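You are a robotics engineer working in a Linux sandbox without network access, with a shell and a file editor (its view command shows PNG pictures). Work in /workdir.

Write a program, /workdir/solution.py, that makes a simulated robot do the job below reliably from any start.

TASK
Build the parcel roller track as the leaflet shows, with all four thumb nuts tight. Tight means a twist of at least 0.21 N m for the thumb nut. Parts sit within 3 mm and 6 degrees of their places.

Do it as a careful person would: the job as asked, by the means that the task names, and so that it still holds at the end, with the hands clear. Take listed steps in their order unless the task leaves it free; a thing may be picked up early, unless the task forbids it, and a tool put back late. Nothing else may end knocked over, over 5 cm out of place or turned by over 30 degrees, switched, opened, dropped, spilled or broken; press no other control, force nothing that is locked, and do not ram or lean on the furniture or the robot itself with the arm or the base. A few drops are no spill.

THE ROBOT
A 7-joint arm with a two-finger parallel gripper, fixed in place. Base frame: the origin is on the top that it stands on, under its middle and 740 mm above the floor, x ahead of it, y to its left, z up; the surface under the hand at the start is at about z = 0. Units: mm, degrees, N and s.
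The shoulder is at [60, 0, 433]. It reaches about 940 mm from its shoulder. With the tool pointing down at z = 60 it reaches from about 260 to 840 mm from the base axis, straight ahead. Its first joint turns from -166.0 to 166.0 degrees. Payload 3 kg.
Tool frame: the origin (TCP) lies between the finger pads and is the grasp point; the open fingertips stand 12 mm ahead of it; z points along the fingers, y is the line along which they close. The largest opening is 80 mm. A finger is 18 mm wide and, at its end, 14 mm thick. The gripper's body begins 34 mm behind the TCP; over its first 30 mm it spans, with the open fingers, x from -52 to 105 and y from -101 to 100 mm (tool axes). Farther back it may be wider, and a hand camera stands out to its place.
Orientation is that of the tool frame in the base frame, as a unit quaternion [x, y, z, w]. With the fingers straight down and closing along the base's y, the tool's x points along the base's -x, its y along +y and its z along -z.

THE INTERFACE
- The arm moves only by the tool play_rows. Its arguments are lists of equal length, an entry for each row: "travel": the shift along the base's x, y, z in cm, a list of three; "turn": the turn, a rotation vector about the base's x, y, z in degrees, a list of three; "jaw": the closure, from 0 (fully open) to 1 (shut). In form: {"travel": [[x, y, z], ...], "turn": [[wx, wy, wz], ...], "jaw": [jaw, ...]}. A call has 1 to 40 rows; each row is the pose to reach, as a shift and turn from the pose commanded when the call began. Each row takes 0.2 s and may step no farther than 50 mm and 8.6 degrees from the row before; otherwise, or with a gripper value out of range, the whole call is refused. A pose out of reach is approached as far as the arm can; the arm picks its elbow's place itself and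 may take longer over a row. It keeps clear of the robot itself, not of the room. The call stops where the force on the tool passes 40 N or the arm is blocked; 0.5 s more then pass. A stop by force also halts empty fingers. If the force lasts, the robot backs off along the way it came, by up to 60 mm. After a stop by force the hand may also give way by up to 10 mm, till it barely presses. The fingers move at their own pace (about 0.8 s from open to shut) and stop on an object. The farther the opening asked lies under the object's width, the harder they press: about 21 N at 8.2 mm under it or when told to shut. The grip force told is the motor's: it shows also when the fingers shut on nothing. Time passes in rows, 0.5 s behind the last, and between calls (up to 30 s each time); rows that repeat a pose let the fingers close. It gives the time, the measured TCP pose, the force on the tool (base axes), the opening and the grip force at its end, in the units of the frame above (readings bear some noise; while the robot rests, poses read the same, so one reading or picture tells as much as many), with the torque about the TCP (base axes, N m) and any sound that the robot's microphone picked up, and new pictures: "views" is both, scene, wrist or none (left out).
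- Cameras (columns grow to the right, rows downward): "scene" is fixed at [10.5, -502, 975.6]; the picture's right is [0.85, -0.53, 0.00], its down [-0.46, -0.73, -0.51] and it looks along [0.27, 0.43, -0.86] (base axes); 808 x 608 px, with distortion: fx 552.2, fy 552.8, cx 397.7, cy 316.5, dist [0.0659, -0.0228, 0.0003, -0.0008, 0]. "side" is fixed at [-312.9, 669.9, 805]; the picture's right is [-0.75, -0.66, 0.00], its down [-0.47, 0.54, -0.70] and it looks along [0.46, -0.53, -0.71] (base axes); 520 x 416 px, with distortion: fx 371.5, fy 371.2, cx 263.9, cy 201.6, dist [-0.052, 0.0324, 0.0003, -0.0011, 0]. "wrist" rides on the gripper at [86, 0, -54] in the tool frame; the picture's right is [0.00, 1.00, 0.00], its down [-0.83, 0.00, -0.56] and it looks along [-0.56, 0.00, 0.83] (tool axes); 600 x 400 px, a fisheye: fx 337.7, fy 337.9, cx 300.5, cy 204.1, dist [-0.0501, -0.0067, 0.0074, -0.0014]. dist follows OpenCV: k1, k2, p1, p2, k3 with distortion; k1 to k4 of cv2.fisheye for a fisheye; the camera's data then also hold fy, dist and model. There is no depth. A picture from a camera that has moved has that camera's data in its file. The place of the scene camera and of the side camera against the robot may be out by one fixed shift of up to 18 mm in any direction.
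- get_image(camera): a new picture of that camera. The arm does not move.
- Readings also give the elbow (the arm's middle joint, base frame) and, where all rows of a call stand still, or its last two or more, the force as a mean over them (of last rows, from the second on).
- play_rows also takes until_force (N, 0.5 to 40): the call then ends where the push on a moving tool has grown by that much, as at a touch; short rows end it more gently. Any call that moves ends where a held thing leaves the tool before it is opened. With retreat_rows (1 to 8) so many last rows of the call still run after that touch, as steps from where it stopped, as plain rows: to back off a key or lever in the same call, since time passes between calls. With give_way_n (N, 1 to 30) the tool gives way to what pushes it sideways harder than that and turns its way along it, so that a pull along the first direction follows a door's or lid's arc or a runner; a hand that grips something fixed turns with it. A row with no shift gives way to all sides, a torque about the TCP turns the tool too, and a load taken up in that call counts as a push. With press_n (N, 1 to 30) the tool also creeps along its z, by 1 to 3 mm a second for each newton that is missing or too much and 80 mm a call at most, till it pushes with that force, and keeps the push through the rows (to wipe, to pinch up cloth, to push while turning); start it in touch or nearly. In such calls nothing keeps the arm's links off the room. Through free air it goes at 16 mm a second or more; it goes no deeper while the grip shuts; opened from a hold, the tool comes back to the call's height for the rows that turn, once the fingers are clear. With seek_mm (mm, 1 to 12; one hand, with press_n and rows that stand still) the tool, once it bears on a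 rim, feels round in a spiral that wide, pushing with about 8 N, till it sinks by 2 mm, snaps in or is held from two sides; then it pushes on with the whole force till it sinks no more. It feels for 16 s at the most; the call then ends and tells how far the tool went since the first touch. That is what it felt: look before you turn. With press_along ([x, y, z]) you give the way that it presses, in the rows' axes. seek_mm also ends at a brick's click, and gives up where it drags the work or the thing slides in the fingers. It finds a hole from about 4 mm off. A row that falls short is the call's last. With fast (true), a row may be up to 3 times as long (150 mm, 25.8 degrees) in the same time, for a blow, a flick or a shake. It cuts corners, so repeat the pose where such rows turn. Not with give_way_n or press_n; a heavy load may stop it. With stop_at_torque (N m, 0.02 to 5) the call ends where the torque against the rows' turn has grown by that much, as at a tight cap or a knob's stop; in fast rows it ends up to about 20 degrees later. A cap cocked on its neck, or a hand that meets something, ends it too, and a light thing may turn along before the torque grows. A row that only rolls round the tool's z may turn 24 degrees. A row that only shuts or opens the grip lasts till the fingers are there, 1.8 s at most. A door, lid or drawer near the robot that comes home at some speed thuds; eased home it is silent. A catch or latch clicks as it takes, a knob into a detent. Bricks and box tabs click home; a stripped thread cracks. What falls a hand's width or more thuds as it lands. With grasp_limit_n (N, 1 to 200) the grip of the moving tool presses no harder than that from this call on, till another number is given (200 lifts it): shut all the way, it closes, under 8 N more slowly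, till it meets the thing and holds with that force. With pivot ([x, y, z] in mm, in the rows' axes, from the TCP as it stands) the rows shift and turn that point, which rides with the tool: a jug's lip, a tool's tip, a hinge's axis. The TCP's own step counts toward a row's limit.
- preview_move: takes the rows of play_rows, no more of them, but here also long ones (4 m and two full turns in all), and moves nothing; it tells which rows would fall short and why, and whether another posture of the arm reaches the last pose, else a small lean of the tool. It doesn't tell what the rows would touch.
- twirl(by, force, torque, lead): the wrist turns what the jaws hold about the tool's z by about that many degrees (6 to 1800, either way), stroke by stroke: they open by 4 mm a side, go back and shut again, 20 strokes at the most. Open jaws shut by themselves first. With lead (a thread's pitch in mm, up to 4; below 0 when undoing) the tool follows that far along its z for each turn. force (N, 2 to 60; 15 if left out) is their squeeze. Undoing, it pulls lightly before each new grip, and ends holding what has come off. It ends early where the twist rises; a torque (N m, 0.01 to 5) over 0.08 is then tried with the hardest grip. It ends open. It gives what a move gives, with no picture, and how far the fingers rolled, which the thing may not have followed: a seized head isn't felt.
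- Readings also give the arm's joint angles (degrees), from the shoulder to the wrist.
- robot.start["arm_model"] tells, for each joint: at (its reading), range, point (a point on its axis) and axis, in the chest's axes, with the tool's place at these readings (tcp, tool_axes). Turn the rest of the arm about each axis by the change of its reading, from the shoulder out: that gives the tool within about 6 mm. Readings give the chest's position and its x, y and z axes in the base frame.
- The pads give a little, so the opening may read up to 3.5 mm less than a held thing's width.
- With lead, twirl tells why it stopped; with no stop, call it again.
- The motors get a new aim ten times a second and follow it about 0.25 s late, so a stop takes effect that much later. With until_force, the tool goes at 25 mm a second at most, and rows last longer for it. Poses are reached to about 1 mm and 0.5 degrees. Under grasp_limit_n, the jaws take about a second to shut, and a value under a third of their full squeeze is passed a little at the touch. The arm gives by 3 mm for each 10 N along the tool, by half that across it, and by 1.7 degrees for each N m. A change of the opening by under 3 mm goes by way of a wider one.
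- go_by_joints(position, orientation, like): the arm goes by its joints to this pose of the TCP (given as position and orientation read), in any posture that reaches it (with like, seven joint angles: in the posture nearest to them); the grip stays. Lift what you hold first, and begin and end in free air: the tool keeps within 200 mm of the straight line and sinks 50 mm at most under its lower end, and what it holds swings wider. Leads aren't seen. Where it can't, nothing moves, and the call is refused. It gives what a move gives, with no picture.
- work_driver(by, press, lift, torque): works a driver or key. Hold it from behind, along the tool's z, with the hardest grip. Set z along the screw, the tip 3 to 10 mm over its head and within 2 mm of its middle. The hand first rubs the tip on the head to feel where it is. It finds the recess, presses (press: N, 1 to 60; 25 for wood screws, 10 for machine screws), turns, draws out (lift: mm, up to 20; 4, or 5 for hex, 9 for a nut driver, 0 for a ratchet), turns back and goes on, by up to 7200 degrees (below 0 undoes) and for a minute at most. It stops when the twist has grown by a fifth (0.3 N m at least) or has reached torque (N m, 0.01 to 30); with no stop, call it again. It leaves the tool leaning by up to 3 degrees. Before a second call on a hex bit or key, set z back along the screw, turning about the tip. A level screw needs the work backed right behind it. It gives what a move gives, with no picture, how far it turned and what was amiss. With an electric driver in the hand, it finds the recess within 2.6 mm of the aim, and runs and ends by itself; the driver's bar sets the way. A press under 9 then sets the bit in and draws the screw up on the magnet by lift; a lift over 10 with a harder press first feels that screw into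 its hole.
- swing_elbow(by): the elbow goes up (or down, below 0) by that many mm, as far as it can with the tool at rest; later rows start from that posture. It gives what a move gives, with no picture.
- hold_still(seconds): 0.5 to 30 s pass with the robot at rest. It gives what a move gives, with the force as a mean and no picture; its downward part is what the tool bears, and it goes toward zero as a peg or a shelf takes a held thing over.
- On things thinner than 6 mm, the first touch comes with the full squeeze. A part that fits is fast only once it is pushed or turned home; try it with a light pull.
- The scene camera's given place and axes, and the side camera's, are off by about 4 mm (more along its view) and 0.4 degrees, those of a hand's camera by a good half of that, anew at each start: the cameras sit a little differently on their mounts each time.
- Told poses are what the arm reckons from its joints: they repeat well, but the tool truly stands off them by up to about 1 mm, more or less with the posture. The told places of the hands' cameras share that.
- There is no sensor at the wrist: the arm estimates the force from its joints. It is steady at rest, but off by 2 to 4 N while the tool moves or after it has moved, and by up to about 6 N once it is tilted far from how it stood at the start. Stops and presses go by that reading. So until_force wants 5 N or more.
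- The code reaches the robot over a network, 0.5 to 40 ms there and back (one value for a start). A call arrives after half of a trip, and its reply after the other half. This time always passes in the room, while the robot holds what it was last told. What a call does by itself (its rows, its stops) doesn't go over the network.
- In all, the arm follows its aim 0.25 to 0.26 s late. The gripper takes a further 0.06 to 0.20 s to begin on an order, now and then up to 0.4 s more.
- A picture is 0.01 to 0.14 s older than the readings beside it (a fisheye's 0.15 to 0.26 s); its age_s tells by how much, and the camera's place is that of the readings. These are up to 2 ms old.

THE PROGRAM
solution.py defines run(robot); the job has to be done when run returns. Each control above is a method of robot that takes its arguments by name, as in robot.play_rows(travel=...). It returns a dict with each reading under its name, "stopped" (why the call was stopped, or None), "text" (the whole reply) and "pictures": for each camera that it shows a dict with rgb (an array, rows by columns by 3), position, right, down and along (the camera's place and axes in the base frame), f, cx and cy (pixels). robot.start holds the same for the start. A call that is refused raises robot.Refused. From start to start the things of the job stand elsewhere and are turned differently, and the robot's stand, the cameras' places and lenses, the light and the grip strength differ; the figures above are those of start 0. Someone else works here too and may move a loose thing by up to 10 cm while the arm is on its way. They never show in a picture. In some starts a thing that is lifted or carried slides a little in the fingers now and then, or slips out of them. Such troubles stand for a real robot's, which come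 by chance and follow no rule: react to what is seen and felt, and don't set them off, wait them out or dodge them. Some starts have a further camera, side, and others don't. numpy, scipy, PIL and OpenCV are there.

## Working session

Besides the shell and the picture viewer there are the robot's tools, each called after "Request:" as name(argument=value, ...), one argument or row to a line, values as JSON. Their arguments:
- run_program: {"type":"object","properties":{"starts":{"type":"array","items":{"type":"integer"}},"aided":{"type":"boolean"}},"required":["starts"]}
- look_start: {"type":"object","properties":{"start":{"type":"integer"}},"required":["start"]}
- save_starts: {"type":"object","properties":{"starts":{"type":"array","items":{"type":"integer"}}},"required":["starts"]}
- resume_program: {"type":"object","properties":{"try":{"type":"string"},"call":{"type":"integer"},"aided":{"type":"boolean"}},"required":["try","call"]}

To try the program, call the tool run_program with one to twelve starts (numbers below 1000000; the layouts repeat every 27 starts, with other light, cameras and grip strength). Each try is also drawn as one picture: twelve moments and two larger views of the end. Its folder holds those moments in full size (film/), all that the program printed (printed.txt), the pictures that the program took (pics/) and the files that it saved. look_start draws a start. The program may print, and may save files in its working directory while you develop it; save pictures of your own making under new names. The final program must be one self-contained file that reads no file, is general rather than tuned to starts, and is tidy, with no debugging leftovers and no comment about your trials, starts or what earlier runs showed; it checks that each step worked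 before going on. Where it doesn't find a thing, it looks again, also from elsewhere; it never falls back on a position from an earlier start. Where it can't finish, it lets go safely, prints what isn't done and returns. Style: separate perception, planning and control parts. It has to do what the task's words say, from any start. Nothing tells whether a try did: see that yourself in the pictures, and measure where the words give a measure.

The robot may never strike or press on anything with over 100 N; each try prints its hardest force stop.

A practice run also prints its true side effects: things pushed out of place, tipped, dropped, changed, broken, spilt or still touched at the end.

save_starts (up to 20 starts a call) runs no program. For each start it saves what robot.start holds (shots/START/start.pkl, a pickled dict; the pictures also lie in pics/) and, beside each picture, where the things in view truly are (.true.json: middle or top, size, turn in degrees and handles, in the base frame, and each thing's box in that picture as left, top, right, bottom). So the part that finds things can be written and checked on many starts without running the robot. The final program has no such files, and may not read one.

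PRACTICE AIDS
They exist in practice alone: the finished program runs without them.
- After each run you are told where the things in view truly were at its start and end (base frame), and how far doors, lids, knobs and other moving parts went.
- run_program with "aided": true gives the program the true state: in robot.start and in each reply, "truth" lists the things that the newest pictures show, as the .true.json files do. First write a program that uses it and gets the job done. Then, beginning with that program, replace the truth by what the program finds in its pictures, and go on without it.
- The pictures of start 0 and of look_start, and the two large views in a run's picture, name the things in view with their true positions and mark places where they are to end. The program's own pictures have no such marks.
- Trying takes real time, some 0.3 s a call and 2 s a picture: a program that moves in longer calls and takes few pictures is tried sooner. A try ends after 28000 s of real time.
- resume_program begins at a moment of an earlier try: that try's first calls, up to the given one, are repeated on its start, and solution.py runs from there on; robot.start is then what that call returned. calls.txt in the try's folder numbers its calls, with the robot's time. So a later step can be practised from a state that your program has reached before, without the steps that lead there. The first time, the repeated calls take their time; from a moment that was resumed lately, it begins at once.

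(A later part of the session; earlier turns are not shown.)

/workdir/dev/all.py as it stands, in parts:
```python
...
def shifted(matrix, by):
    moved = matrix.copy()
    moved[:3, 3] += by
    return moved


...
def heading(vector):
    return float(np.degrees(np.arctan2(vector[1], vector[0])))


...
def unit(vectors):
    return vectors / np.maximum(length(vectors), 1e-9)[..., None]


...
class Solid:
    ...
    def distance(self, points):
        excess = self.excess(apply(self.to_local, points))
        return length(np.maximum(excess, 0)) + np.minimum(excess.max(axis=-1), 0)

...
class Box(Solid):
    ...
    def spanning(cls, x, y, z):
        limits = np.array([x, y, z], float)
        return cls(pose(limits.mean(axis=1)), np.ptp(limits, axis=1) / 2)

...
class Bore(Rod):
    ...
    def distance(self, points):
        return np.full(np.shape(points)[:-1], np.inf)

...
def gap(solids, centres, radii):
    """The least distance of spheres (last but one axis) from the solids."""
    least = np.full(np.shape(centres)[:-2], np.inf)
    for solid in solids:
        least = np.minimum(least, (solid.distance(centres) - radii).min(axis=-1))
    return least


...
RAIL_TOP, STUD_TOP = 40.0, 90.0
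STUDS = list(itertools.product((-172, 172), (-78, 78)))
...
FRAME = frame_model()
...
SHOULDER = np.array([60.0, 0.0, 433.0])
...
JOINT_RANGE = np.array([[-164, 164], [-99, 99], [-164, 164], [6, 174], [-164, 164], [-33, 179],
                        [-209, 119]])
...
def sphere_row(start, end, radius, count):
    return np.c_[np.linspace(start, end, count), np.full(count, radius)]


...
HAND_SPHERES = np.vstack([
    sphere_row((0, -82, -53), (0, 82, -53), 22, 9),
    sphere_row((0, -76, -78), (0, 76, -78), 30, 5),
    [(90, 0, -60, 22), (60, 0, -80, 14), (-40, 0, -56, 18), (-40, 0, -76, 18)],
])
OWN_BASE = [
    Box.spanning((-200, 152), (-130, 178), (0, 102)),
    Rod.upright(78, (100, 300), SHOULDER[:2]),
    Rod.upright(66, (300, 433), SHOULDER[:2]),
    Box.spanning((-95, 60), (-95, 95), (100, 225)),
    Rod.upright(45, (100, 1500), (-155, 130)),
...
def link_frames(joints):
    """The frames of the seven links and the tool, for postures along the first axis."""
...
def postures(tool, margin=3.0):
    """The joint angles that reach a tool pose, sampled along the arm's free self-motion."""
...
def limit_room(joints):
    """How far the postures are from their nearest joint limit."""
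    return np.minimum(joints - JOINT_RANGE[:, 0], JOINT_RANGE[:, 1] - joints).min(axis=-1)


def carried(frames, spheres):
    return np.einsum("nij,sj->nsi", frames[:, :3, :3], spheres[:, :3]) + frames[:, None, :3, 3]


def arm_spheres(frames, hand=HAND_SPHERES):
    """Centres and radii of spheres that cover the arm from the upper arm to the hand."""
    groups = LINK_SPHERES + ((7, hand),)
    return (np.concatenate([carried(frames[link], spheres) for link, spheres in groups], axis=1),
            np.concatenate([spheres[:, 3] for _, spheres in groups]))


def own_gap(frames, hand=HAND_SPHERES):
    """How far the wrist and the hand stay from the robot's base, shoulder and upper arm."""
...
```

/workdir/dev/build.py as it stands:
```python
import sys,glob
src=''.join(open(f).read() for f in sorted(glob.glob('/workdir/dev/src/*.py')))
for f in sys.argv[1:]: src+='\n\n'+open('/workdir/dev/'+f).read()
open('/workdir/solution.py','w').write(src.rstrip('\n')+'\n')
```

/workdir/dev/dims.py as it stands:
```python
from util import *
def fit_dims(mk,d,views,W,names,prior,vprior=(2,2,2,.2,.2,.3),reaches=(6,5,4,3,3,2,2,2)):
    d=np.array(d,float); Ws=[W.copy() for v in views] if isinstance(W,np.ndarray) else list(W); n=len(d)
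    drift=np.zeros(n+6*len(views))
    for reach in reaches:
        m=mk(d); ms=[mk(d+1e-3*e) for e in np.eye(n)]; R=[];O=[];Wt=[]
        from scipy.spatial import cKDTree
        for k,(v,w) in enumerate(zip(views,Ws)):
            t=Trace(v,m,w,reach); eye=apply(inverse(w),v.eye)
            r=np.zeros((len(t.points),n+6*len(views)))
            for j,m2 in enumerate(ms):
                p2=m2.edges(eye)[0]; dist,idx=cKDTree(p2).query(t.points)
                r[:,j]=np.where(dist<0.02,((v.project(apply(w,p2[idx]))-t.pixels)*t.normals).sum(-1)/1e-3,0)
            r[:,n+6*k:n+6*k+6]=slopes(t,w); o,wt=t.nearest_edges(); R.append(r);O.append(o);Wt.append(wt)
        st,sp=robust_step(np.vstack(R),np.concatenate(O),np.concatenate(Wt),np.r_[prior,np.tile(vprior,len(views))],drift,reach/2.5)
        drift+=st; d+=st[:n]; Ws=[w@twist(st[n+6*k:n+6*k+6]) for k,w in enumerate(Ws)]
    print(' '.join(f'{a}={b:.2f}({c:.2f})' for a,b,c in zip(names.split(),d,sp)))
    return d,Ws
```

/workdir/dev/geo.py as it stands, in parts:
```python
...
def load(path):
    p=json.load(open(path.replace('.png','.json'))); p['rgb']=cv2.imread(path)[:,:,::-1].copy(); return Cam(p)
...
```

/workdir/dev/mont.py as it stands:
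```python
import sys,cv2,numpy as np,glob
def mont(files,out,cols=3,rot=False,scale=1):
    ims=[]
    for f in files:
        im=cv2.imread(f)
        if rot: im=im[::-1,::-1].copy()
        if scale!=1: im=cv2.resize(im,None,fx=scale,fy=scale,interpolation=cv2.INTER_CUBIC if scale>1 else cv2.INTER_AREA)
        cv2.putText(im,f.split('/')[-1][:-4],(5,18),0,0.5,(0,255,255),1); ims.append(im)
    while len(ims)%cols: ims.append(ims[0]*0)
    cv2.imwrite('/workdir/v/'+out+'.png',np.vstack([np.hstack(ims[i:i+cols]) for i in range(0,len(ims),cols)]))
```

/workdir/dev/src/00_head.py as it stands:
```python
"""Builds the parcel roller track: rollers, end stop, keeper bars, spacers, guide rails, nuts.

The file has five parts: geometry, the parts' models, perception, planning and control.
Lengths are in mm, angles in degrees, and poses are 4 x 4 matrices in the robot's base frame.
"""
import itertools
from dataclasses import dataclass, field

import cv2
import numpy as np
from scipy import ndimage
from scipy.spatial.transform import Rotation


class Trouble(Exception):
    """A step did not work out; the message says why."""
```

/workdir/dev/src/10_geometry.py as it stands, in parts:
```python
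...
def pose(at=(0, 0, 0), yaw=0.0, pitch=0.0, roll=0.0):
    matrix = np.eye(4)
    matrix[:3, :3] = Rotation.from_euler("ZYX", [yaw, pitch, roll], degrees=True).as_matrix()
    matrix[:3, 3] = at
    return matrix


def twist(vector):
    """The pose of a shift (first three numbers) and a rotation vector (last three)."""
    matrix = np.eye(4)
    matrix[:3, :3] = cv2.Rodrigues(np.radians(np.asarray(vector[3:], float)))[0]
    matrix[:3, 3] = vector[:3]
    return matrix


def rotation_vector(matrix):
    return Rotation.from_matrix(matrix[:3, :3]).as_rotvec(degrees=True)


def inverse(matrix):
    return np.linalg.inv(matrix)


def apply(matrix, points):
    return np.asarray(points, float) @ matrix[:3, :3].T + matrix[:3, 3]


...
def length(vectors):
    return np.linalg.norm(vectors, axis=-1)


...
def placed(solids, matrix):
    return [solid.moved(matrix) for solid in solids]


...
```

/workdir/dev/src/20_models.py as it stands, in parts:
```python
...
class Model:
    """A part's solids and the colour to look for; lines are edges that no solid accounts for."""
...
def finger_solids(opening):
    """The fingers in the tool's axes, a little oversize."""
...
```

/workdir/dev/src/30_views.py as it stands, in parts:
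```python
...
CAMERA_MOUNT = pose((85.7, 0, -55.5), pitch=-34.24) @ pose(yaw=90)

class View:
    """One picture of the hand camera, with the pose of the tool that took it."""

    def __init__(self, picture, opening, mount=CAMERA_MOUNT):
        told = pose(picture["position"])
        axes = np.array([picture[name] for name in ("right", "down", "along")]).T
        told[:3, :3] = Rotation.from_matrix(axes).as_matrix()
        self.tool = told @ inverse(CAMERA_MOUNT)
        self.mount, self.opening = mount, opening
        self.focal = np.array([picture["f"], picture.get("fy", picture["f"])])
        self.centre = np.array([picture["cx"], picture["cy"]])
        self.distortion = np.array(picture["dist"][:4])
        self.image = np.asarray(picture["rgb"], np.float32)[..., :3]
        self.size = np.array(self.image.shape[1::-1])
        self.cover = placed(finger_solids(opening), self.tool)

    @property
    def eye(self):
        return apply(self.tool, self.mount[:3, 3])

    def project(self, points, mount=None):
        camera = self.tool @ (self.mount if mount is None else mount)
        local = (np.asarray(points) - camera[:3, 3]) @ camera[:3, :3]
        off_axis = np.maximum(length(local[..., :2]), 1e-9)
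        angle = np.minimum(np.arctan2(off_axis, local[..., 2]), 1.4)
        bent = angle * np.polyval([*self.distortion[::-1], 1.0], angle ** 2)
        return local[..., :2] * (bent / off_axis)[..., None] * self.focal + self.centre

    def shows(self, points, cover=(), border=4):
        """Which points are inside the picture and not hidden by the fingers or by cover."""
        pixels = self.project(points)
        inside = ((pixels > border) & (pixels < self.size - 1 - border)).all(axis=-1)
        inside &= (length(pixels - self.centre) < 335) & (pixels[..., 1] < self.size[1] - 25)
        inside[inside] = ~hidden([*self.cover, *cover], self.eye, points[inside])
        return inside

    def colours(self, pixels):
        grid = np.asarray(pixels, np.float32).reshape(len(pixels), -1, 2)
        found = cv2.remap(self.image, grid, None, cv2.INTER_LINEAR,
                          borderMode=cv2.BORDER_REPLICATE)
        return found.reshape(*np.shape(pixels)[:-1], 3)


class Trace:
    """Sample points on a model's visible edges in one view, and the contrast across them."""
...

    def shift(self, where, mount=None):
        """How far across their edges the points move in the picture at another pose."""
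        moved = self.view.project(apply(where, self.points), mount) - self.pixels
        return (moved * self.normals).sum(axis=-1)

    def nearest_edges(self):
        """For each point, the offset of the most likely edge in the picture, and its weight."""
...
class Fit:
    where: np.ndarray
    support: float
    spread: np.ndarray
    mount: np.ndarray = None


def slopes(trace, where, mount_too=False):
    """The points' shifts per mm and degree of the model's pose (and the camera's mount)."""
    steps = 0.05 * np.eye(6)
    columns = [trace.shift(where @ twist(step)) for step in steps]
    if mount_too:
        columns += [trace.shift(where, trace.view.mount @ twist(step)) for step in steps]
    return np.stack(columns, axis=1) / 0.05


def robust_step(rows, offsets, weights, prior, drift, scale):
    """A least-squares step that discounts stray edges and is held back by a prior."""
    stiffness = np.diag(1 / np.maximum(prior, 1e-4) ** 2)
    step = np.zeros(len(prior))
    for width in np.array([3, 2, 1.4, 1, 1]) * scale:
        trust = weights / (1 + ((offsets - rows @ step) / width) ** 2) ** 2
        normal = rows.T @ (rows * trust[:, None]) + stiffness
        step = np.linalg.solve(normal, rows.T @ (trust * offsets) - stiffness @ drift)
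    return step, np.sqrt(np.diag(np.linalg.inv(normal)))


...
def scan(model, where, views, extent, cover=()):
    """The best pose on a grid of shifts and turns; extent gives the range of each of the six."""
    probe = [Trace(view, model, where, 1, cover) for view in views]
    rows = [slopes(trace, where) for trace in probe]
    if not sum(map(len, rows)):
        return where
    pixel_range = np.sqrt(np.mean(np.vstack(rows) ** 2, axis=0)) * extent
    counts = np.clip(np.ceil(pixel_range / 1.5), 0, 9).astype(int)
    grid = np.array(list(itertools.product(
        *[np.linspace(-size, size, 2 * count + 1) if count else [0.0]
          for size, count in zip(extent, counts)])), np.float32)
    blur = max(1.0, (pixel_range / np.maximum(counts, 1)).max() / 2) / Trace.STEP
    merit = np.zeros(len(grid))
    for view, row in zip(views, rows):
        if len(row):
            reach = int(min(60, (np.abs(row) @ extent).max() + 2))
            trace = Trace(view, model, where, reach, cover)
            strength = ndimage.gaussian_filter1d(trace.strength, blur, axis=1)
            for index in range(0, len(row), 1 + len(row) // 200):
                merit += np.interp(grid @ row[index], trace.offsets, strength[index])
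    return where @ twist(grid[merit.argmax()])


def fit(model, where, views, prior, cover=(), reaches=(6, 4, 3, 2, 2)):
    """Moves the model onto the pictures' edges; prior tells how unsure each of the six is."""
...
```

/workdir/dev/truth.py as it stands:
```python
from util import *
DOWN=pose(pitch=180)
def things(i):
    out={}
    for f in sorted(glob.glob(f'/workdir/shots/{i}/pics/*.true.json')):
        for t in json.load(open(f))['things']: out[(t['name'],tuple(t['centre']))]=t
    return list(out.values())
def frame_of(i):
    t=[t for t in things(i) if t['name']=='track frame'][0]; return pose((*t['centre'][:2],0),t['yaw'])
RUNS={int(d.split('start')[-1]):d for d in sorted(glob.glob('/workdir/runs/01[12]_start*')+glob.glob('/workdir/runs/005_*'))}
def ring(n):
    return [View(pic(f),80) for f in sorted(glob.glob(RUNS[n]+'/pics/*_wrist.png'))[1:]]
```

```bash
cd /workdir/dev; sed -i 's/parts=\[(BRAKE_ROLLER,None,0),.*/parts=[(BRAKE_ROLLER,None,0)]/' exp2.py; python3 build.py exp_base.py exp2.py; head -30 ../runs/014_start0/printed.txt
```

```text
like [  1.  15.   3. 165. -78.   1.  82.]
in hand [ 0.28  0.13  0.96  0.33 -0.49 -0.  ] 0.49 [0.17 0.07 0.26 1.   0.32 0.09]
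frame [314.09 135.03   0.   -90.06  -0.06  -0.22] 0.49
above [314.0, 106.5, 50.7] err [ 0.21 -0.4  -0.35] [0.23 0.2  0.15] F [-1.6, -2.7, 0.4] gap 29.6 20.6  t 124.3 []
  settle [-0.21  0.4   0.35]
  settle [-0.01  0.2  -0.45]
  settle [-0.01  0.1  -0.55]
low [313.9, 106.2, 43.9] err [ 0.34 -1.4   0.52] [-0.11  0.43  0.04] F [0.8, -4.4, 2.8] gap 29.6 21.2  t 128.6 []
open [314.0, 105.3, 43.4] err [ 0.44 -2.3   0.02] [-0.34  0.66 -0.08] F [0.4, -3.6, 0.9] gap 32.0 0.1  t 130.6 []
like [ 61.  18.   3. 162. -93.   1.  80.]
steel roller [ 93.17 266.27  14.98  75.66   0.    -0.  ] 0.22 [0.33 0.14 0.25 0.   0.   0.17]
down [93.2, 266.6, 55.9] err [ 0.03  0.33 38.92] [ 0.   -0.    0.37] F [0.4, -0.2, -1.1] gap 36.7 0.1  t 138.2 []
  settle [ -0.03  -0.33 -38.92]
  settle [  0.07  -0.33 -39.12]
  settle [  0.07  -0.33 -39.12]
shut [93.1, 266.6, 56.1] err [ -0.18   1.34 156.27] [0.02 0.16 0.37] F [0.4, -0.2, -0.8] gap 0.0 14.2  t 141.5 []
lift [92.9, 266.7, 148.5] err [ -0.38   1.44 138.67] [-0.07  0.09  0.44] F [1.0, 0.0, -0.7] gap 0.0 14.6  t 143.6 []
like [  -9.   16.   31.  150.  152.  -18. -132.]
in hand [-0.33 -0.21 -0.29 -0.57 -0.06 -0.  ] 0.2 [0.25 0.19 0.91 1.   0.75 0.21]
frame [313.99 135.04   0.07 -90.04  -0.07  -0.31] 0.46
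above [315.2, 65.2, 91.3] err [ 0.59 -0.2  -0.11] [ 0.16  0.03 -0.06] F [0.3, 0.3, 1.0] gap 0.0 14.4  t 152.6 []
  settle [-0.59  0.2   0.11]
  settle [ 0.51 -0.6  -0.09]
  settle [0.41 1.   0.31]
low [315.1, 65.4, 84.6] err [ 0.15 -0.61 -0.12] [ 0.16  0.03 -0.06] F [-0.3, -0.4, -0.4] gap 0.0 14.5  t 156.9 []
open [315.1, 65.4, 84.6] err [ 0.15 -0.61 -0.12] [ 0.16  0.03 -0.06] F [-0.3, -0.4, -0.4] gap 33.1 0.1  t 158.0 []
like [43. 59. -1. 74.  1. 47. 19.]
brake roller [602.54 496.18  15.    23.2    0.    -0.  ] 0.13 [2.38 0.56 0.3  0.   0.   1.43]
down [605.3, 261.2, 198.9] err [  -0.62 -237.73    3.69] [ 32.83 -16.86 -17.77] F [-2.4, 1.9, 2.9] gap 32.8 0.0 stopped in row 2: the force on the tool passed its limit at  t 165.8 []
  settle [  -2.76  234.98 -181.9 ]
```

Request:
resume_program(
  try="006_start0",
  call=84,
)

```text
start 0: the program crashed; ended at 140 s after 17 calls; force stops 0; side effects: track stop is still touched; picture: runs/015_start0/film.png
truly, at the start (base frame, mm): track frame middle [315.0, 135.0, 45.0], turned -90.0 degrees; steel roller middle [93.0, 267.0, 15.0], turned 166.0 degrees; steel roller middle [260.0, 450.0, 23.0], turned 0.0 degrees; steel roller middle [65.0, 454.0, 15.0], turned -20.0 degrees; steel roller middle [360.0, 450.0, 23.0], turned 0.0 degrees; brake roller middle [460.0, 450.0, 23.0], turned 0.0 degrees; steel roller middle [410.0, 450.0, 23.0], turned 0.0 degrees; brake roller middle [606.0, 499.0, 15.0], turned 113.0 degrees; end stop middle [335.0, 590.0, 33.0], turned -90.0 degrees; keeper bar middle [370.0, -92.0, 20.0], turned 0.0 degrees; guide rail middle [370.0, -176.0, 24.0], turned 0.0 degrees; keeper bar middle [370.0, -134.0, 20.0], turned 0.0 degrees; guide rail middle [370.0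, -218.0, 24.0], turned 0.0 degrees; spacer middle [612.0, -312.0, 10.0], turned 106.0 degrees; spacer middle [144.0, -360.0, 10.0], turned -75.0 degrees; spacer middle [347.0, -298.0, 18.0], turned 135.0 degrees
truly, at the end (base frame, mm): track frame middle [315.0, 136.0, 45.0], turned -90.0 degrees; steel roller middle [93.0, 267.0, 15.0], turned 166.0 degrees; steel roller middle [314.0, 276.0, 34.0], turned -90.0 degrees; steel roller middle [314.0, 150.0, 34.0], turned -90.0 degrees; steel roller middle [314.0, 233.0, 34.0], turned -90.0 degrees; brake roller middle [314.0, 107.0, 34.0], turned -90.0 degrees; steel roller middle [313.0, 192.0, 34.0], turned -90.0 degrees; brake roller middle [606.0, 499.0, 15.0], turned 113.0 degrees; end stop middle [335.0, 590.0, 143.0], turned -90.0 degrees; keeper bar middle [370.0, -92.0, 20.0], turned 0.0 degrees; guide rail middle [370.0, -176.0, 24.0], turned 0.0 degrees; keeper bar middle [370.0, -134.0, 20.0], turned 0.0 degrees; guide rail middle [370.0, -218.0, 24.0], turned 0.0 degrees; spacer middle [612.0, -312.0, 10.0], turned 106.0 degrees; spacer middle [144.0, -360.0, 10.0], turned -75.0 degrees; spacer middle [347.0, -298.0, 18.0], turned 135.0 degrees
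like [  1.  15.   3. 165. -78.   1.  82.]
in hand [ 0.29  0.13  0.95  0.32 -0.49 -0.  ] 0.48 [0.17 0.07 0.25 1.   0.32 0.09]
frame [313.98 135.15   0.21 -90.04  -0.03  -0.28] 0.48
above [313.6, 106.4, 51.0] err [-0.08 -0.63 -0.05] [ 0.   -0.03 -0.09] F [-0.1, -2.4, 0.4] gap 29.6 21.0  t 124.2 []
  settle [0.08 0.63 0.05]
  settle [ 0.08  0.33 -0.05]
  settle [-0.02  0.23 -0.05]
low [314.5, 105.9, 44.8] err [ 0.66 -2.08  0.  ] [-0.23 -0.03  0.02] F [0.0, -3.2, -1.4] gap 29.6 20.9 stopped in row 5: the force on the tool changed by as much a t 127.6 []
open [314.7, 105.6, 44.6] err [ 0.86 -2.38 -0.2 ] [-0.46 -0.03  0.03] F [0.8, -1.9, -0.3] gap 32.0 0.0  t 128.8 []
like [ 64.  41.   1. 103.  -1.  36.  66.]
end stop [335.37 589.47  33.     0.02   0.    -0.  ] 0.57 [0.21 0.06 0.3  0.   0.   0.07]
down [335.3, 589.3, 50.0] err [-0.07 -0.17 -0.  ] [ 0.11  0.23 -0.14] F [0.7, 0.1, 0.3] gap 24.6 0.0  t 136.8 []
  settle [0.07 0.17 0.  ]
shut [335.4, 589.3, 50.1] err [ 0.03 -0.17  0.1 ] [ 0.11  0.23 -0.14] F [0.9, 0.4, 0.8] gap 7.8 21.3  t 137.7 []
lift [335.2, 589.7, 159.7] err [-0.17  0.23 -0.3 ] [ 0.11  0.23 -0.14] F [0.3, 0.1, -0.2] gap 7.8 20.9  t 140.4 []
like [ -25.   16.   31.  152.  151.  -17. -148.]
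Traceback (most recent call last):
  File "solution.py", line 783, in run
    T=place(a,m,held,pose((147,0,0),90),70,F,hover=125)
  File "solution.py", line 763, in place
    a.joint(raised(H,20)); a.to(H,hold=1); v=a.look()
    ~~~~~~~^^^^^^^^^^^^^^
  File "solution.py", line 731, in joint
    s.note(s.robot.go_by_joints(position=T[:3,3].tolist(),orientation=Rotation.from_matrix(T[:3,:3]).as_quat().tolist(),like=like.tolist())); s.aim=T
           ~~~~~~~~~~~~~~~~~~~~^^^^^^^^^^^^^^^^^^^^^^^^^^^^^^^^^^^^^^^^^^^^^^^^^^^^^^^^^^^^^^^^^^^^^^^^^^^^^^^^^^^^^^^^^^^^^^^^^^^^^^^^^^^^
Refused: it found no way there; nothing moved
```

```bash
cd /workdir/dev; python3 - <<'E'
import re
s=open('src/30_views.py').read()
a=s.index('class View:'); b=s.index('    def shows(')
s=s[:a]+'''class View:
    """One picture of the hand camera, with the pose of the tool that took it."""

    def __init__(self, picture, tool, opening):
        self.tool, self.mount = tool, CAMERA_MOUNT
        self.focal = np.array([picture["f"], picture.get("fy", picture["f"])])
        self.centre = np.array([picture["cx"], picture["cy"]])
        self.distortion = np.array(picture["dist"][:4])
        self.image = np.asarray(picture["rgb"], np.float32)[..., :3]
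        self.size = np.array(self.image.shape[1::-1])
        self.cover = placed(finger_solids(opening), tool)

    @property
    def eye(self):
        return apply(self.tool, self.mount[:3, 3])

    def project(self, points):
        camera = self.tool @ self.mount
        local = (np.asarray(points) - camera[:3, 3]) @ camera[:3, :3]
        off_axis = np.maximum(length(local[..., :2]), 1e-9)
        angle = np.minimum(np.arctan2(off_axis, local[..., 2]), 1.4)
        bent = angle * np.polyval([*self.distortion[::-1], 1.0], angle ** 2)
        return local[..., :2] * (bent / off_axis)[..., None] * self.focal + self.centre

'''+s[b:]
s=s.replace('''    def shift(self, where, mount=None):
        """How far across their edges the points move in the picture at another pose."""
        moved = self.view.project(apply(where, self.points), mount) - self.pixels
        return (moved * self.normals).sum(axis=-1)
''','''    def slopes(self, where):
        """How far the points move across their edges for each mm and degree of the pose."""
        moved = self.view.project([apply(where @ twist(step), self.points)
                                   for step in 0.05 * np.eye(6)])
        return ((moved - self.pixels) * self.normals).sum(axis=-1).T / 0.05
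''')
a=s.index('def slopes(trace'); b=s.index('def robust_step')
s=s[:a]+s[b:]
s=s.replace('    mount: np.ndarray = None\n','').replace('slopes(trace, where)','trace.slopes(where)')
s+='''class Calibration:
    """The camera's true mount and its white balance, from the open fingers in its pictures."""

    def __init__(self, views):
        own = [copy.copy(view) for view in views]
        for view in own:
            view.tool, view.cover = np.eye(4), []
        rough = scan(OPEN_FINGERS, np.eye(4), own, np.array([6.5, 6.5, 6.5, 0, 0, 0]))
        found = fit(OPEN_FINGERS, rough, own, (3, 3, 3, 0.25, 0.25, 0.25))
        if found.support < 0.4:
            raise Trouble("the hand camera does not show the fingers")
        self.mount = inverse(found.where) @ CAMERA_MOUNT
        whites = np.vstack([view.colours(view.project(apply(found.where, FINGER_WHITE)))[:, None]
                            for view in own])[:, 0]
        whites = whites[whites.max(axis=1) <= np.median(whites.max(axis=1))]
        self.gain = np.float32(np.median(whites.mean(axis=1, keepdims=True) / whites, axis=0))

    def correct(self, view):
        view.mount, view.image = self.mount, view.image * self.gain
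        return view


'''
open('src/30_views.py','w').write(s)
s=open('src/00_head.py').read().replace('import itertools\n','import copy\nimport heapq\nimport itertools\n'); open('src/00_head.py','w').write(s)
s=open('src/10_geometry.py').read()
s=s.replace('''def twist(vector):''','''DOWN = pose(pitch=180)


def twist(vector):''',1); open('src/10_geometry.py','w').write(s)
s=open('src/20_models.py').read()
s=s.rstrip('\n')+'''


def finger_lines(side):
    """The edges of one open finger that the hand camera sees."""
    lines = [((9, 49.3, -5), (9, 49.3, 8)), ((9, 54.26, -5), (9, 54.26, 8)),
             ((9, 41, 9.09), (9, 52.5, 9.09)), ((7, 48.04, -6), (-7, 48.04, -6)),
             ((-8.28, 41, -6), (-8.28, 47.5, -6))]
    return list(np.array(lines) * (1, side, 1))


OPEN_FINGERS = Model("fingers", [], None, 0.5, finger_lines(-1) + finger_lines(1))
FINGER_WHITE = [(9, y, z) for y in (-51.8, 51.8) for z in range(-4, 8, 2)]


'''
open('src/20_models.py','w').write(s)
E
cat > util.py <<'E'
from lib import *
import json,glob,pickle,time
def pic(path):
    p=json.load(open(path.replace('.png','.json'))); p['rgb']=cv2.imread(path)[:,:,::-1].copy(); return p
def told(p):
    T=pose(p['position']); T[:3,:3]=Rotation.from_matrix(np.array([p[n] for n in ('right','down','along')]).T).as_matrix(); return T@inverse(CAMERA_MOUNT)
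def view(path,gap=80):
    p=pic(path); return View(p,told(p),gap)
def save(n,im): cv2.imwrite('/workdir/v/'+n+'.png',np.ascontiguousarray(np.clip(im,0,255).astype(np.uint8)[:,:,::-1]))
def overlay(view,items,scale=2,cover=()):
    im=cv2.resize(np.clip(view.image,0,255).astype(np.uint8),None,fx=scale,fy=scale,interpolation=cv2.INTER_CUBIC)
    for model,where in items:
        t=Trace(view,model,where,2,cover)
        if not len(t.points): continue
        o,w=t.nearest_edges()
        for u,a,b in zip(t.pixels,o,w):
            cv2.circle(im,tuple((((u+0.5)*scale-0.5)*8).astype(int)),8,(0,255,0) if abs(a)<1 and b>0.25 else (255,0,0),-1,cv2.LINE_AA,3)
    return im
def grid(ims,cols):
    ims=list(ims)
    while len(ims)%cols: ims.append(ims[0]*0)
    return np.vstack([np.hstack(ims[i:i+cols]) for i in range(0,len(ims),cols)])
def label(im,t):
    im=np.ascontiguousarray(np.clip(im,0,255).astype(np.uint8)); cv2.putText(im,str(t),(5,18),0,0.55,(255,0,255),2); return im
def ortho(v,frame,xr,yr,res):
    X,Y=np.meshgrid(np.arange(*xr,res),np.arange(*yr,res)); P=apply(frame,np.stack([X,Y,0*X],-1)); return v.colours(v.project(P))
def descr(T):
    return np.r_[T[:3,3],Rotation.from_matrix(T[:3,:3]).as_euler('ZYX',degrees=True)]
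def mdesc(M): return M[:3,3].round(2),rotation_vector(M@inverse(CAMERA_MOUNT)).round(2)
E
sed -i '/^DOWN/d; s/return \[View(pic(f),80) for f in sorted(glob.glob(RUNS\[n\]+.\/pics\/\*_wrist.png.))\[1:\]\]/vs=[view(f) for f in sorted(glob.glob(RUNS[n]+"\/pics\/*_wrist.png"))[1:]]; c=Calibration(vs); return [c.correct(v) for v in vs]/' truth.py; tail -3 truth.py
cat > t9.py <<'E'
from truth import *
from dims import fit_dims
def rect(*c): return [(c[i],c[(i+1)%4]) for i in range(4)]
rooms=pickle.load(open('rooms.pkl','rb'))
for n in sorted(RUNS):
    t0=time.time(); vs=[view(f) for f in sorted(glob.glob(RUNS[n]+"/pics/*_wrist.png"))[1:]]; c=Calibration(vs); vs=[c.correct(v) for v in vs]
    T=rooms[n][0]
    res=[]
    for line,ax in ((((400,-600,0),(400,600,0)),0),(((-400,-600,0),(-400,600,0)),0),(((-400,600,0),(400,600,0)),1),(((-400,-600,0),(400,-600,0)),1)):
        m=Model('l',[],None,12,[line]); e=np.zeros(6); e[ax]=25
        W=scan(m,T,vs,e,OWN_BASE); f=fit(m,W,vs,e/3,OWN_BASE); res+=[(inverse(T)@f.where)[ax,3]+line[0][ax]]
    print(n,*mdesc(c.mount),c.gain,round(time.time()-t0,1),'depth',round(res[0]-res[1],1),'width',round(res[2]-res[3],1),np.array(res))
E
python3 t9.py
```

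```text
RUNS={int(d.split('start')[-1]):d for d in sorted(glob.glob('/workdir/runs/01[12]_start*')+glob.glob('/workdir/runs/005_*'))}
def ring(n):
    vs=[view(f) for f in sorted(glob.glob(RUNS[n]+"/pics/*_wrist.png"))[1:]]; c=Calibration(vs); return [c.correct(v) for v in vs]
1 [ 83.38  -0.16 -54.97] [-0.04  0.09 -0.12] [1.06 1.01 0.94] 0.3 depth 799.1 width 1200.8 [ 409.13 -389.92  599.93 -600.89]
13 [ 86.67   0.25 -56.69] [ 0.    0.24 -0.1 ] [1.   1.   1.01] 0.3 depth 797.6 width 1202.0 [ 406.63 -390.98  603.   -598.96]
27 [ 84.34   1.59 -54.68] [-0.17  0.14 -0.01] [1.   1.01 1.  ] 0.3 depth 793.0 width 1195.2 [ 400.75 -392.27  599.47 -595.69]
29 [ 82.78  -1.47 -56.25] [ 0.1   0.13 -0.14] [0.96 0.99 1.05] 0.2 depth 795.2 width 1196.2 [ 407.14 -388.05  596.19 -599.97]
30 [ 84.75   0.43 -53.81] [-0.16  0.13  0.09] [0.99 1.   1.02] 0.2 depth 796.3 width 1195.3 [ 406.35 -389.92  597.43 -597.86]
31 [ 82.47  -0.73 -49.45] [0.12 0.32 0.05] [0.97 1.02 1.02] 0.2 depth 797.2 width 1204.3 [ 411.94 -385.22  611.15 -593.12]
32 [ 83.1    2.03 -54.71] [-0.05  0.16  0.02] [0.96 1.   1.04] 0.2 depth 796.1 width 1196.6 [ 404.9  -391.17  600.28 -596.31]
34 [ 81.39  -1.92 -53.4 ] [ 0.02  0.15 -0.11] [0.97 1.01 1.02] 0.2 depth 794.6 width 1196.0 [ 406.93 -387.62  595.97 -600.04]
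35 [ 85.79  -0.34 -53.44] [-0.22 -0.   -0.2 ] [0.96 1.01 1.03] 0.2 depth 795.1 width 1193.7 [ 403.59 -391.52  600.24 -593.49]
38 [ 85.98   1.7  -58.15] [-0.2   0.02 -0.15] [0.96 1.   1.05] 0.2 depth 793.6 width 1201.2 [ 396.97 -396.67  604.63 -596.58]
39 [ 83.58   1.42 -56.02] [-0.29  0.04 -0.01] [0.98 1.02 1.01] 0.2 depth 798.1 width 1198.8 [ 404.57 -393.51  600.67 -598.16]
44 [ 83.77   0.56 -51.19] [-0.08  0.27 -0.1 ] [0.97 1.01 1.02] 0.2 depth 798.7 width 1196.2 [ 410.32 -388.35  600.55 -595.67]
46 [ 87.47   0.38 -56.41] [ 0.12  0.05 -0.24] [0.99 1.01 1.  ] 0.2 depth 798.6 width 1199.3 [ 407.24 -391.32  601.88 -597.39]
47 [ 85.88  -1.18 -58.38] [-0.15  0.16 -0.13] [0.96 1.01 1.03] 0.2 depth 795.0 width 1197.8 [ 404.22 -390.82  597.28 -600.53]
50 [ 81.85   1.46 -49.6 ] [-0.08  0.11 -0.08] [1.01 0.99 0.99] 0.2 depth 799.8 width 1197.0 [ 411.52 -388.33  600.09 -596.9 ]
51 [ 84.79  -1.59 -52.73] [-0.01  0.16  0.1 ] [1.01 1.   0.99] 0.2 depth 796.7 width 1191.9 [ 410.39 -386.28  593.5  -598.44]
53 [ 88.19  -2.68 -58.78] [-0.18  0.12  0.14] [1. 1. 1.] 0.2 depth 796.9 width 1196.2 [ 404.15 -392.77  600.54 -595.65]
```

```bash
cd /workdir/dev; cat > src/25_scene.py <<'E'
def outline(*corners):
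    return list(zip(corners, corners[1:] + corners[:1]))


TABLE = Model("table", [], None, 12.0,
              outline((-399, -599, 0), (399, -599, 0), (399, 599, 0), (-399, 599, 0)))
LEAFLET = Model("leaflet", [], None, 8.0,
                outline((0, -210, 0), (148.5, -210, 257.2), (148.5, 210, 257.2), (0, 210, 0)))

# In the table's axes, x towards the wall: wall, window sill and what the next tables carry.
FURNITURE = [Box.spanning((400, 900), (-2000, 2000), (-500, 2000)),
             Box.spanning((338, 400), (-2000, 2000), (296, 350)),
             Box.spanning((-400, 400), (635, 2000), (0, 100)),
             Box.spanning((-400, 400), (-2000, -635), (0, 100))]
LEAFLET_BOARD = Box(pose((76, 0, 128), pitch=30), (4, 212, 151))
GROUND = Box.spanning((-2000, 2000), (-2000, 2000), (-500, 0))
CLUTTER = Box.spanning((-2000, 2000), (-2000, 2000), (-500, 58))
FRAME_BLOCK = Box.spanning((-187, 187), (-93, 93), (0, STUD_TOP))


@dataclass(eq=False)
class Part:
    model: Model
    where: np.ndarray

    @property
    def solids(self):
        return placed(self.model.solids, self.where)


@dataclass
class Scene:
    """What is known of the workplace; built parts are kept in the frame's axes."""
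    furniture: list
    frame: np.ndarray
    loose: list = field(default_factory=list)
    built: list = field(default_factory=list)

    def work(self):
        """The solids of the frame and of all that has been built on it."""
        solids = FRAME.solids + [solid for part in self.built for solid in part.solids]
        return placed(solids, self.frame)

    def obstacles(self, without=None):
        parts = [solid for part in self.loose if part is not without for solid in part.solids]
        return [GROUND] + self.furniture + self.work() + parts

    def airspace(self):
        """The generous bounds that the arm stays outside of between its errands."""
        return [CLUTTER, FRAME_BLOCK.moved(self.frame)] + self.furniture


E
cat > src/55_paths.py <<'E'
def hand_spheres(opening, load=None):
    """Spheres on the hand, its fingers and a load (a part in the tool's axes)."""
    finger = np.array([(-3, 7, 4, 7), (3, 7, 4, 7), (0, 13, -11, 10), (0, 18, -25, 11)], float)
    finger[:, 1] += opening / 2
    spheres = [HAND_SPHERES, finger, finger * (1, -1, 1, 1)]
    if load is not None:
        half = load.model.solids[0].half.max()
        reach = max(load.model.half_length - load.model.girth, 0)
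        ends = apply(load.where, [(-reach, 0, 0), (reach, 0, 0)])
        spheres.append(sphere_row(*ends, load.model.girth, 1 + int(reach / 12)))
    return np.vstack(spheres)


def hand_gap(tools, hand, solids):
    """How far the hand stays from the solids, at each of some tool poses."""
    near = [solid for solid in solids if solid.distance(np.asarray(tools)[:, :3, 3]).min() < 220]
    return gap(near, carried(np.asarray(tools), hand), hand[:, 3])


def arm_gap(frames, solids):
    """How far the links from the upper arm to the wrist stay from the solids."""
    return gap(solids, *arm_spheres(frames, HAND_SPHERES[:0]))


def shortfall(value, wanted):
    return np.maximum(wanted - value, 0)


def strain(joints):
    """A cost for postures near joint limits, stretched out, or with elbow or wrist swung aside."""
    return (np.abs(joints[:, 2]) / 30 + np.abs(joints[:, 4]) / 60 + shortfall(joints[:, 1], -20) / 20
            + shortfall(limit_room(joints), 15) / 3 + shortfall(joints[:, 3], 60) / 10)


def posture_costs(joints, hand, solids):
    frames = link_frames(joints)
    own, room = own_gap(frames, hand), arm_gap(frames, solids)
    costs = strain(joints) + shortfall(own, 25) / 5 + shortfall(room, 40) / 8
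    return np.where((own > 3) & (room > 12), costs, np.inf)


def best_stance(tools, hand, solids):
    """The cost and the first posture of the easiest way to pass through nearby tool poses."""
    costs = following = None
    for tool in tools[::-1]:
        joints = postures(tool)[::2]
        if not len(joints):
            return np.inf, None
        onward = 0.0
        if following is not None:
            jumps = np.abs(joints[:, None] - following).max(axis=-1)
            onward = (costs[jumps.argmin(axis=1)]
                      + np.where(jumps.min(axis=1) < 30, jumps.min(axis=1) / 15, np.inf))
        costs, following = posture_costs(joints, hand, solids) + onward, joints
        if np.isinf(costs).all():
            return np.inf, None
    return costs.min() / len(tools), following[costs.argmin()]


def clearances(joints, hand, solids):
    frames = link_frames(joints)
    return gap(solids, *arm_spheres(frames, hand)), own_gap(frames, hand), frames[-1][:, :3, 3]


def leg_is_free(start, end, hand, solids):
    """Whether a straight move of the joints keeps clear of everything and stays near its line."""
    if np.abs(end - start).max() > 150:
        return False
    count = 3 + int(np.abs(end - start)[:4].max() / 2 + np.abs(end - start)[4:].max() / 6)
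    room, own, tips = clearances(np.linspace(start, end, count), hand, solids)
    stray = length(tips - np.linspace(tips[0], tips[-1], count)).max()
    return (room.min() > min(25, room[0], room[-1]) - 2 and own.min() > min(15, own[0], own[-1]) - 2
            and stray < 150 and tips[:, 2].min() > tips[[0, -1], 2].min() - 30)


def detours(start, goal):
    """Postures that may serve as way points: over both ends, and high up between them."""
    found, bearings = [], []
    for joints in (start, goal):
        tool = link_frames(joints)[-1][0]
        outward = (tool[:3, 3] - SHOULDER) * (1, 1, 0)
        bearings.append(heading(outward))
        inward = unit(outward) * np.clip(400 - length(outward), -130, 130)
        for shift in ((0, 0, 90), inward * 0.5 + (0, 0, 30), inward + (0, 0, 110)):
            options = postures(shifted(tool, shift), 8)
            if len(options):
                found.append(options[length(options - joints).argmin()])
    for bearing, share in itertools.product((*bearings, np.mean(bearings)), (0, 0.5, 1)):
        roll = np.clip(start[6] + share * (goal[6] - start[6]), *(JOINT_RANGE[6] + (10, -10)))
        found.append(np.array([bearing, -18, 0, 138, 0, 24, roll]))
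    for near, far in ((start, goal), (goal, start)):
        for share in (0.33, 0.66):
            found.append(np.array([near[0], -10, near[2] / 2, 135, near[4] * share, 15,
                                   np.clip(near[6] * share + far[6] * (1 - share), -195, 105)]))
    return found


def plan_route(start, goal, hand, solids, barred=()):
    """The shortest free chain of postures from start to goal; barred holds legs to do without."""
    nodes = [start, goal] + detours(start, goal)
    room, own, _ = clearances(np.array(nodes), hand, solids)
    usable = [1] + [index for index in range(2, len(nodes)) if room[index] > 20 and own[index] > 10]
    weights = np.array([1.5, 1.5, 1, 1, 0.5, 0.5, 0.3])
    queue, reached = [(0.0, 0.0, (0,))], set()
    while queue:
        _, spent, chain = heapq.heappop(queue)
        last = chain[-1]
        if last in reached or (last and (
                any(np.abs(np.r_[nodes[chain[-2]], nodes[last]] - leg).max() < 5 for leg in barred)
                or not leg_is_free(nodes[chain[-2]], nodes[last], hand, solids))):
            continue
        if last == 1:
            return [nodes[index] for index in chain[1:]]
        reached.add(last)
        for index in set(usable) - reached:
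            cost = spent + 15 + length((nodes[index] - nodes[last]) * weights)
            heapq.heappush(queue, (cost + length((goal - nodes[index]) * weights), cost,
                                   chain + (index,)))
    raise Trouble("there is no free way for the arm")


E
cat > src/70_arm.py <<'E'
# ======================================================================================
# Control: the arm
# ======================================================================================

class Arm:
    """Moves the robot and keeps its latest readings."""

    def __init__(self, robot):
        self.robot, self.calibration = robot, None
        self.note(robot.start)
        self.jaw = 1.0 if robot.start["gripper_force"] > 5 else 1 - self.opening / 80

    def note(self, reply):
        self.tool = pose(reply["position"])
        self.tool[:3, :3] = Rotation.from_quat(reply["orientation"]).as_matrix()
        self.joints = np.array(reply["joint angles"], float)
        self.opening, self.force = reply["finger_gap"], np.array(reply["ft_force"])
        self.reply = reply
        return reply

    def rows(self, shifts, turns=None, **options):
        turns = np.zeros(np.shape(shifts)) if turns is None else turns
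        return self.note(self.robot.play_rows(
            travel=(np.asarray(shifts) / 10).tolist(), turn=np.asarray(turns).tolist(),
            jaw=[self.jaw] * len(shifts), **options))

    def move(self, goal, step=25.0, **guards):
        """Moves the tool straight to a pose, and tells whether nothing stopped it."""
        shift, turn = goal[:3, 3] - self.tool[:3, 3], rotation_vector(goal @ inverse(self.tool))
        count = int(np.clip(np.ceil(max(length(shift) / step, length(turn) / 8)), 1, 38))
        shares = np.minimum(np.arange(1, count + 2) / count, 1)[:, None]
        return not self.rows(shares * shift, shares * turn, **guards)["stopped"]

    def error(self, goal):
        return float(length(goal[:3, 3] - self.tool[:3, 3]))

    def settle(self, goal, within=0.35):
        """Works off the small error that a move leaves."""
        for _ in range(3):
            if self.error(goal) > within or length(rotation_vector(goal @ inverse(self.tool))) > 0.2:
                self.move(goal)

    def grip(self, opening):
        self.jaw = float(np.clip(1 - opening / 80, 0, 1))
        self.rows(np.zeros((1, 3)))

    def look(self):
        reply = self.rows(np.zeros((1, 3)), views="wrist")
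        view = View(reply["pictures"]["wrist"], self.tool, self.opening)
        return self.calibration.correct(view) if self.calibration else view

    def swing(self, joints):
        tool = link_frames(joints)[-1][0]
        self.note(self.robot.go_by_joints(
            position=tool[:3, 3].tolist(), like=joints.tolist(),
            orientation=Rotation.from_matrix(tool[:3, :3]).as_quat().tolist()))
        if self.reply["stopped"]:
            raise Trouble("the arm was stopped on its way")

    def travel(self, goal, solids, load=None):
        """Brings the arm to a posture along a free route."""
        hand, barred = hand_spheres(self.opening, load), []
        while len(barred) < 6:
            try:
                for joints in plan_route(self.joints, goal, hand, solids, barred):
                    self.swing(joints)
                return
            except self.robot.Refused:
                barred.append(np.r_[self.joints, joints])
        raise Trouble("the robot refuses every way")


E
cat > t10.py <<'E'
from truth import *
for i in range(27):
    F=frame_of(i); S=apply(F,[(x,y,0) for x,y in STUDS]); r=length(S[:,:2]-SHOULDER[:2])
    print(i,F[:2,3].round(),round(heading(F[:3,0])),r.round(),S[r.argmin(),:2].round(), end=' | ')
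    if i%2: print()
E
python3 t10.py
```

```text
0 [315. 135.] -90 [354. 453. 181. 335.] [237. -37.] | 1 [302. 137.] -84 [334. 437. 187. 339.] [242. -42.] | 
2 [304. 156.] -91 [370. 461. 164. 319.] [223. -15.] | 3 [300. 245.] -90 [447. 524. 178. 326.] [222.  73.] | 
4 [323. 265.] -88 [470. 553. 211. 360.] [251.  90.] | 5 [252. 318.] -90 [503. 559. 185. 307.] [174. 146.] | 
6 [342. 145.] -105 [416. 496. 162. 316.] [222.  -1.] | 7 [308. 139.] -94 [365. 455. 161. 316.] [218. -27.] | 
8 [312. 261.] -88 [462. 543. 200. 348.] [240.  86.] | 9 [297. 170.] -91 [380. 466. 156. 312.] [216.  -1.] | 
10 [355. 147.] -93 [394. 495. 209. 365.] [268. -21.] | 11 [300. 245.] -90 [447. 524. 178. 326.] [222.  73.] | 
12 [283. 353.] -86 [536. 604. 236. 364.] [217. 176.] | 13 [446.  47.] -136 [507. 575. 209. 342.] [268. -16.] | 
14 [346. 317.] -89 [529. 609. 255. 395.] [271. 144.] | 15 [346. 138.] -94 [384. 483. 198. 354.] [256. -28.] | 
16 [317. 302.] -96 [520. 583. 213. 340.] [221. 139.] | 17 [285. 214.] 92 [312. 158. 489. 408.] [213.  39.] | 
18 [309. 239.] -94 [455. 528. 175. 321.] [219.  73.] | 19 [356. 258.] -85 [469. 565. 247. 400.] [293.  80.] | 
20 [380. -40.] -132 [402. 494. 187. 343.] [ 207. -116.] | 21 [333. 203.] -101 [450. 523. 171. 317.] [224.  49.] | 
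22 [300. 261.] -90 [462. 537. 185. 330.] [222.  89.] | 23 [302. 268.] -88 [465. 543. 194. 341.] [230.  93.] | 
24 [339. 345.] -86 [545. 626. 271. 410.] [273. 168.] | 25 [347. 256.] -102 [505. 571. 204. 335.] [235. 104.] | 
26 [333.  36.] -88 [279. 404. 244. 381.] [ 261. -139.] | 
```

```bash
cd /workdir/dev; python3 - <<'E'
from truth import *
vs=ring(27); ims=[]
ims.append(ortho(vs[3],pose((0,0,8)),(200,640),(-440,-60),0.5)[::-1])
vs=[view(f) for f in sorted(glob.glob('/workdir/runs/015_start0/pics/*_wrist.png'))]
print(len(vs))
save('a',ims[0])
from mont import mont
mont(sorted(glob.glob('/workdir/runs/015_start0/pics/*_wrist.png'))[-2:]+[f for f in sorted(glob.glob('/workdir/runs/004_start0/pics/*_wrist.png'))][-12:-2],'b',4,scale=0.75)
E
```

```text
3
```

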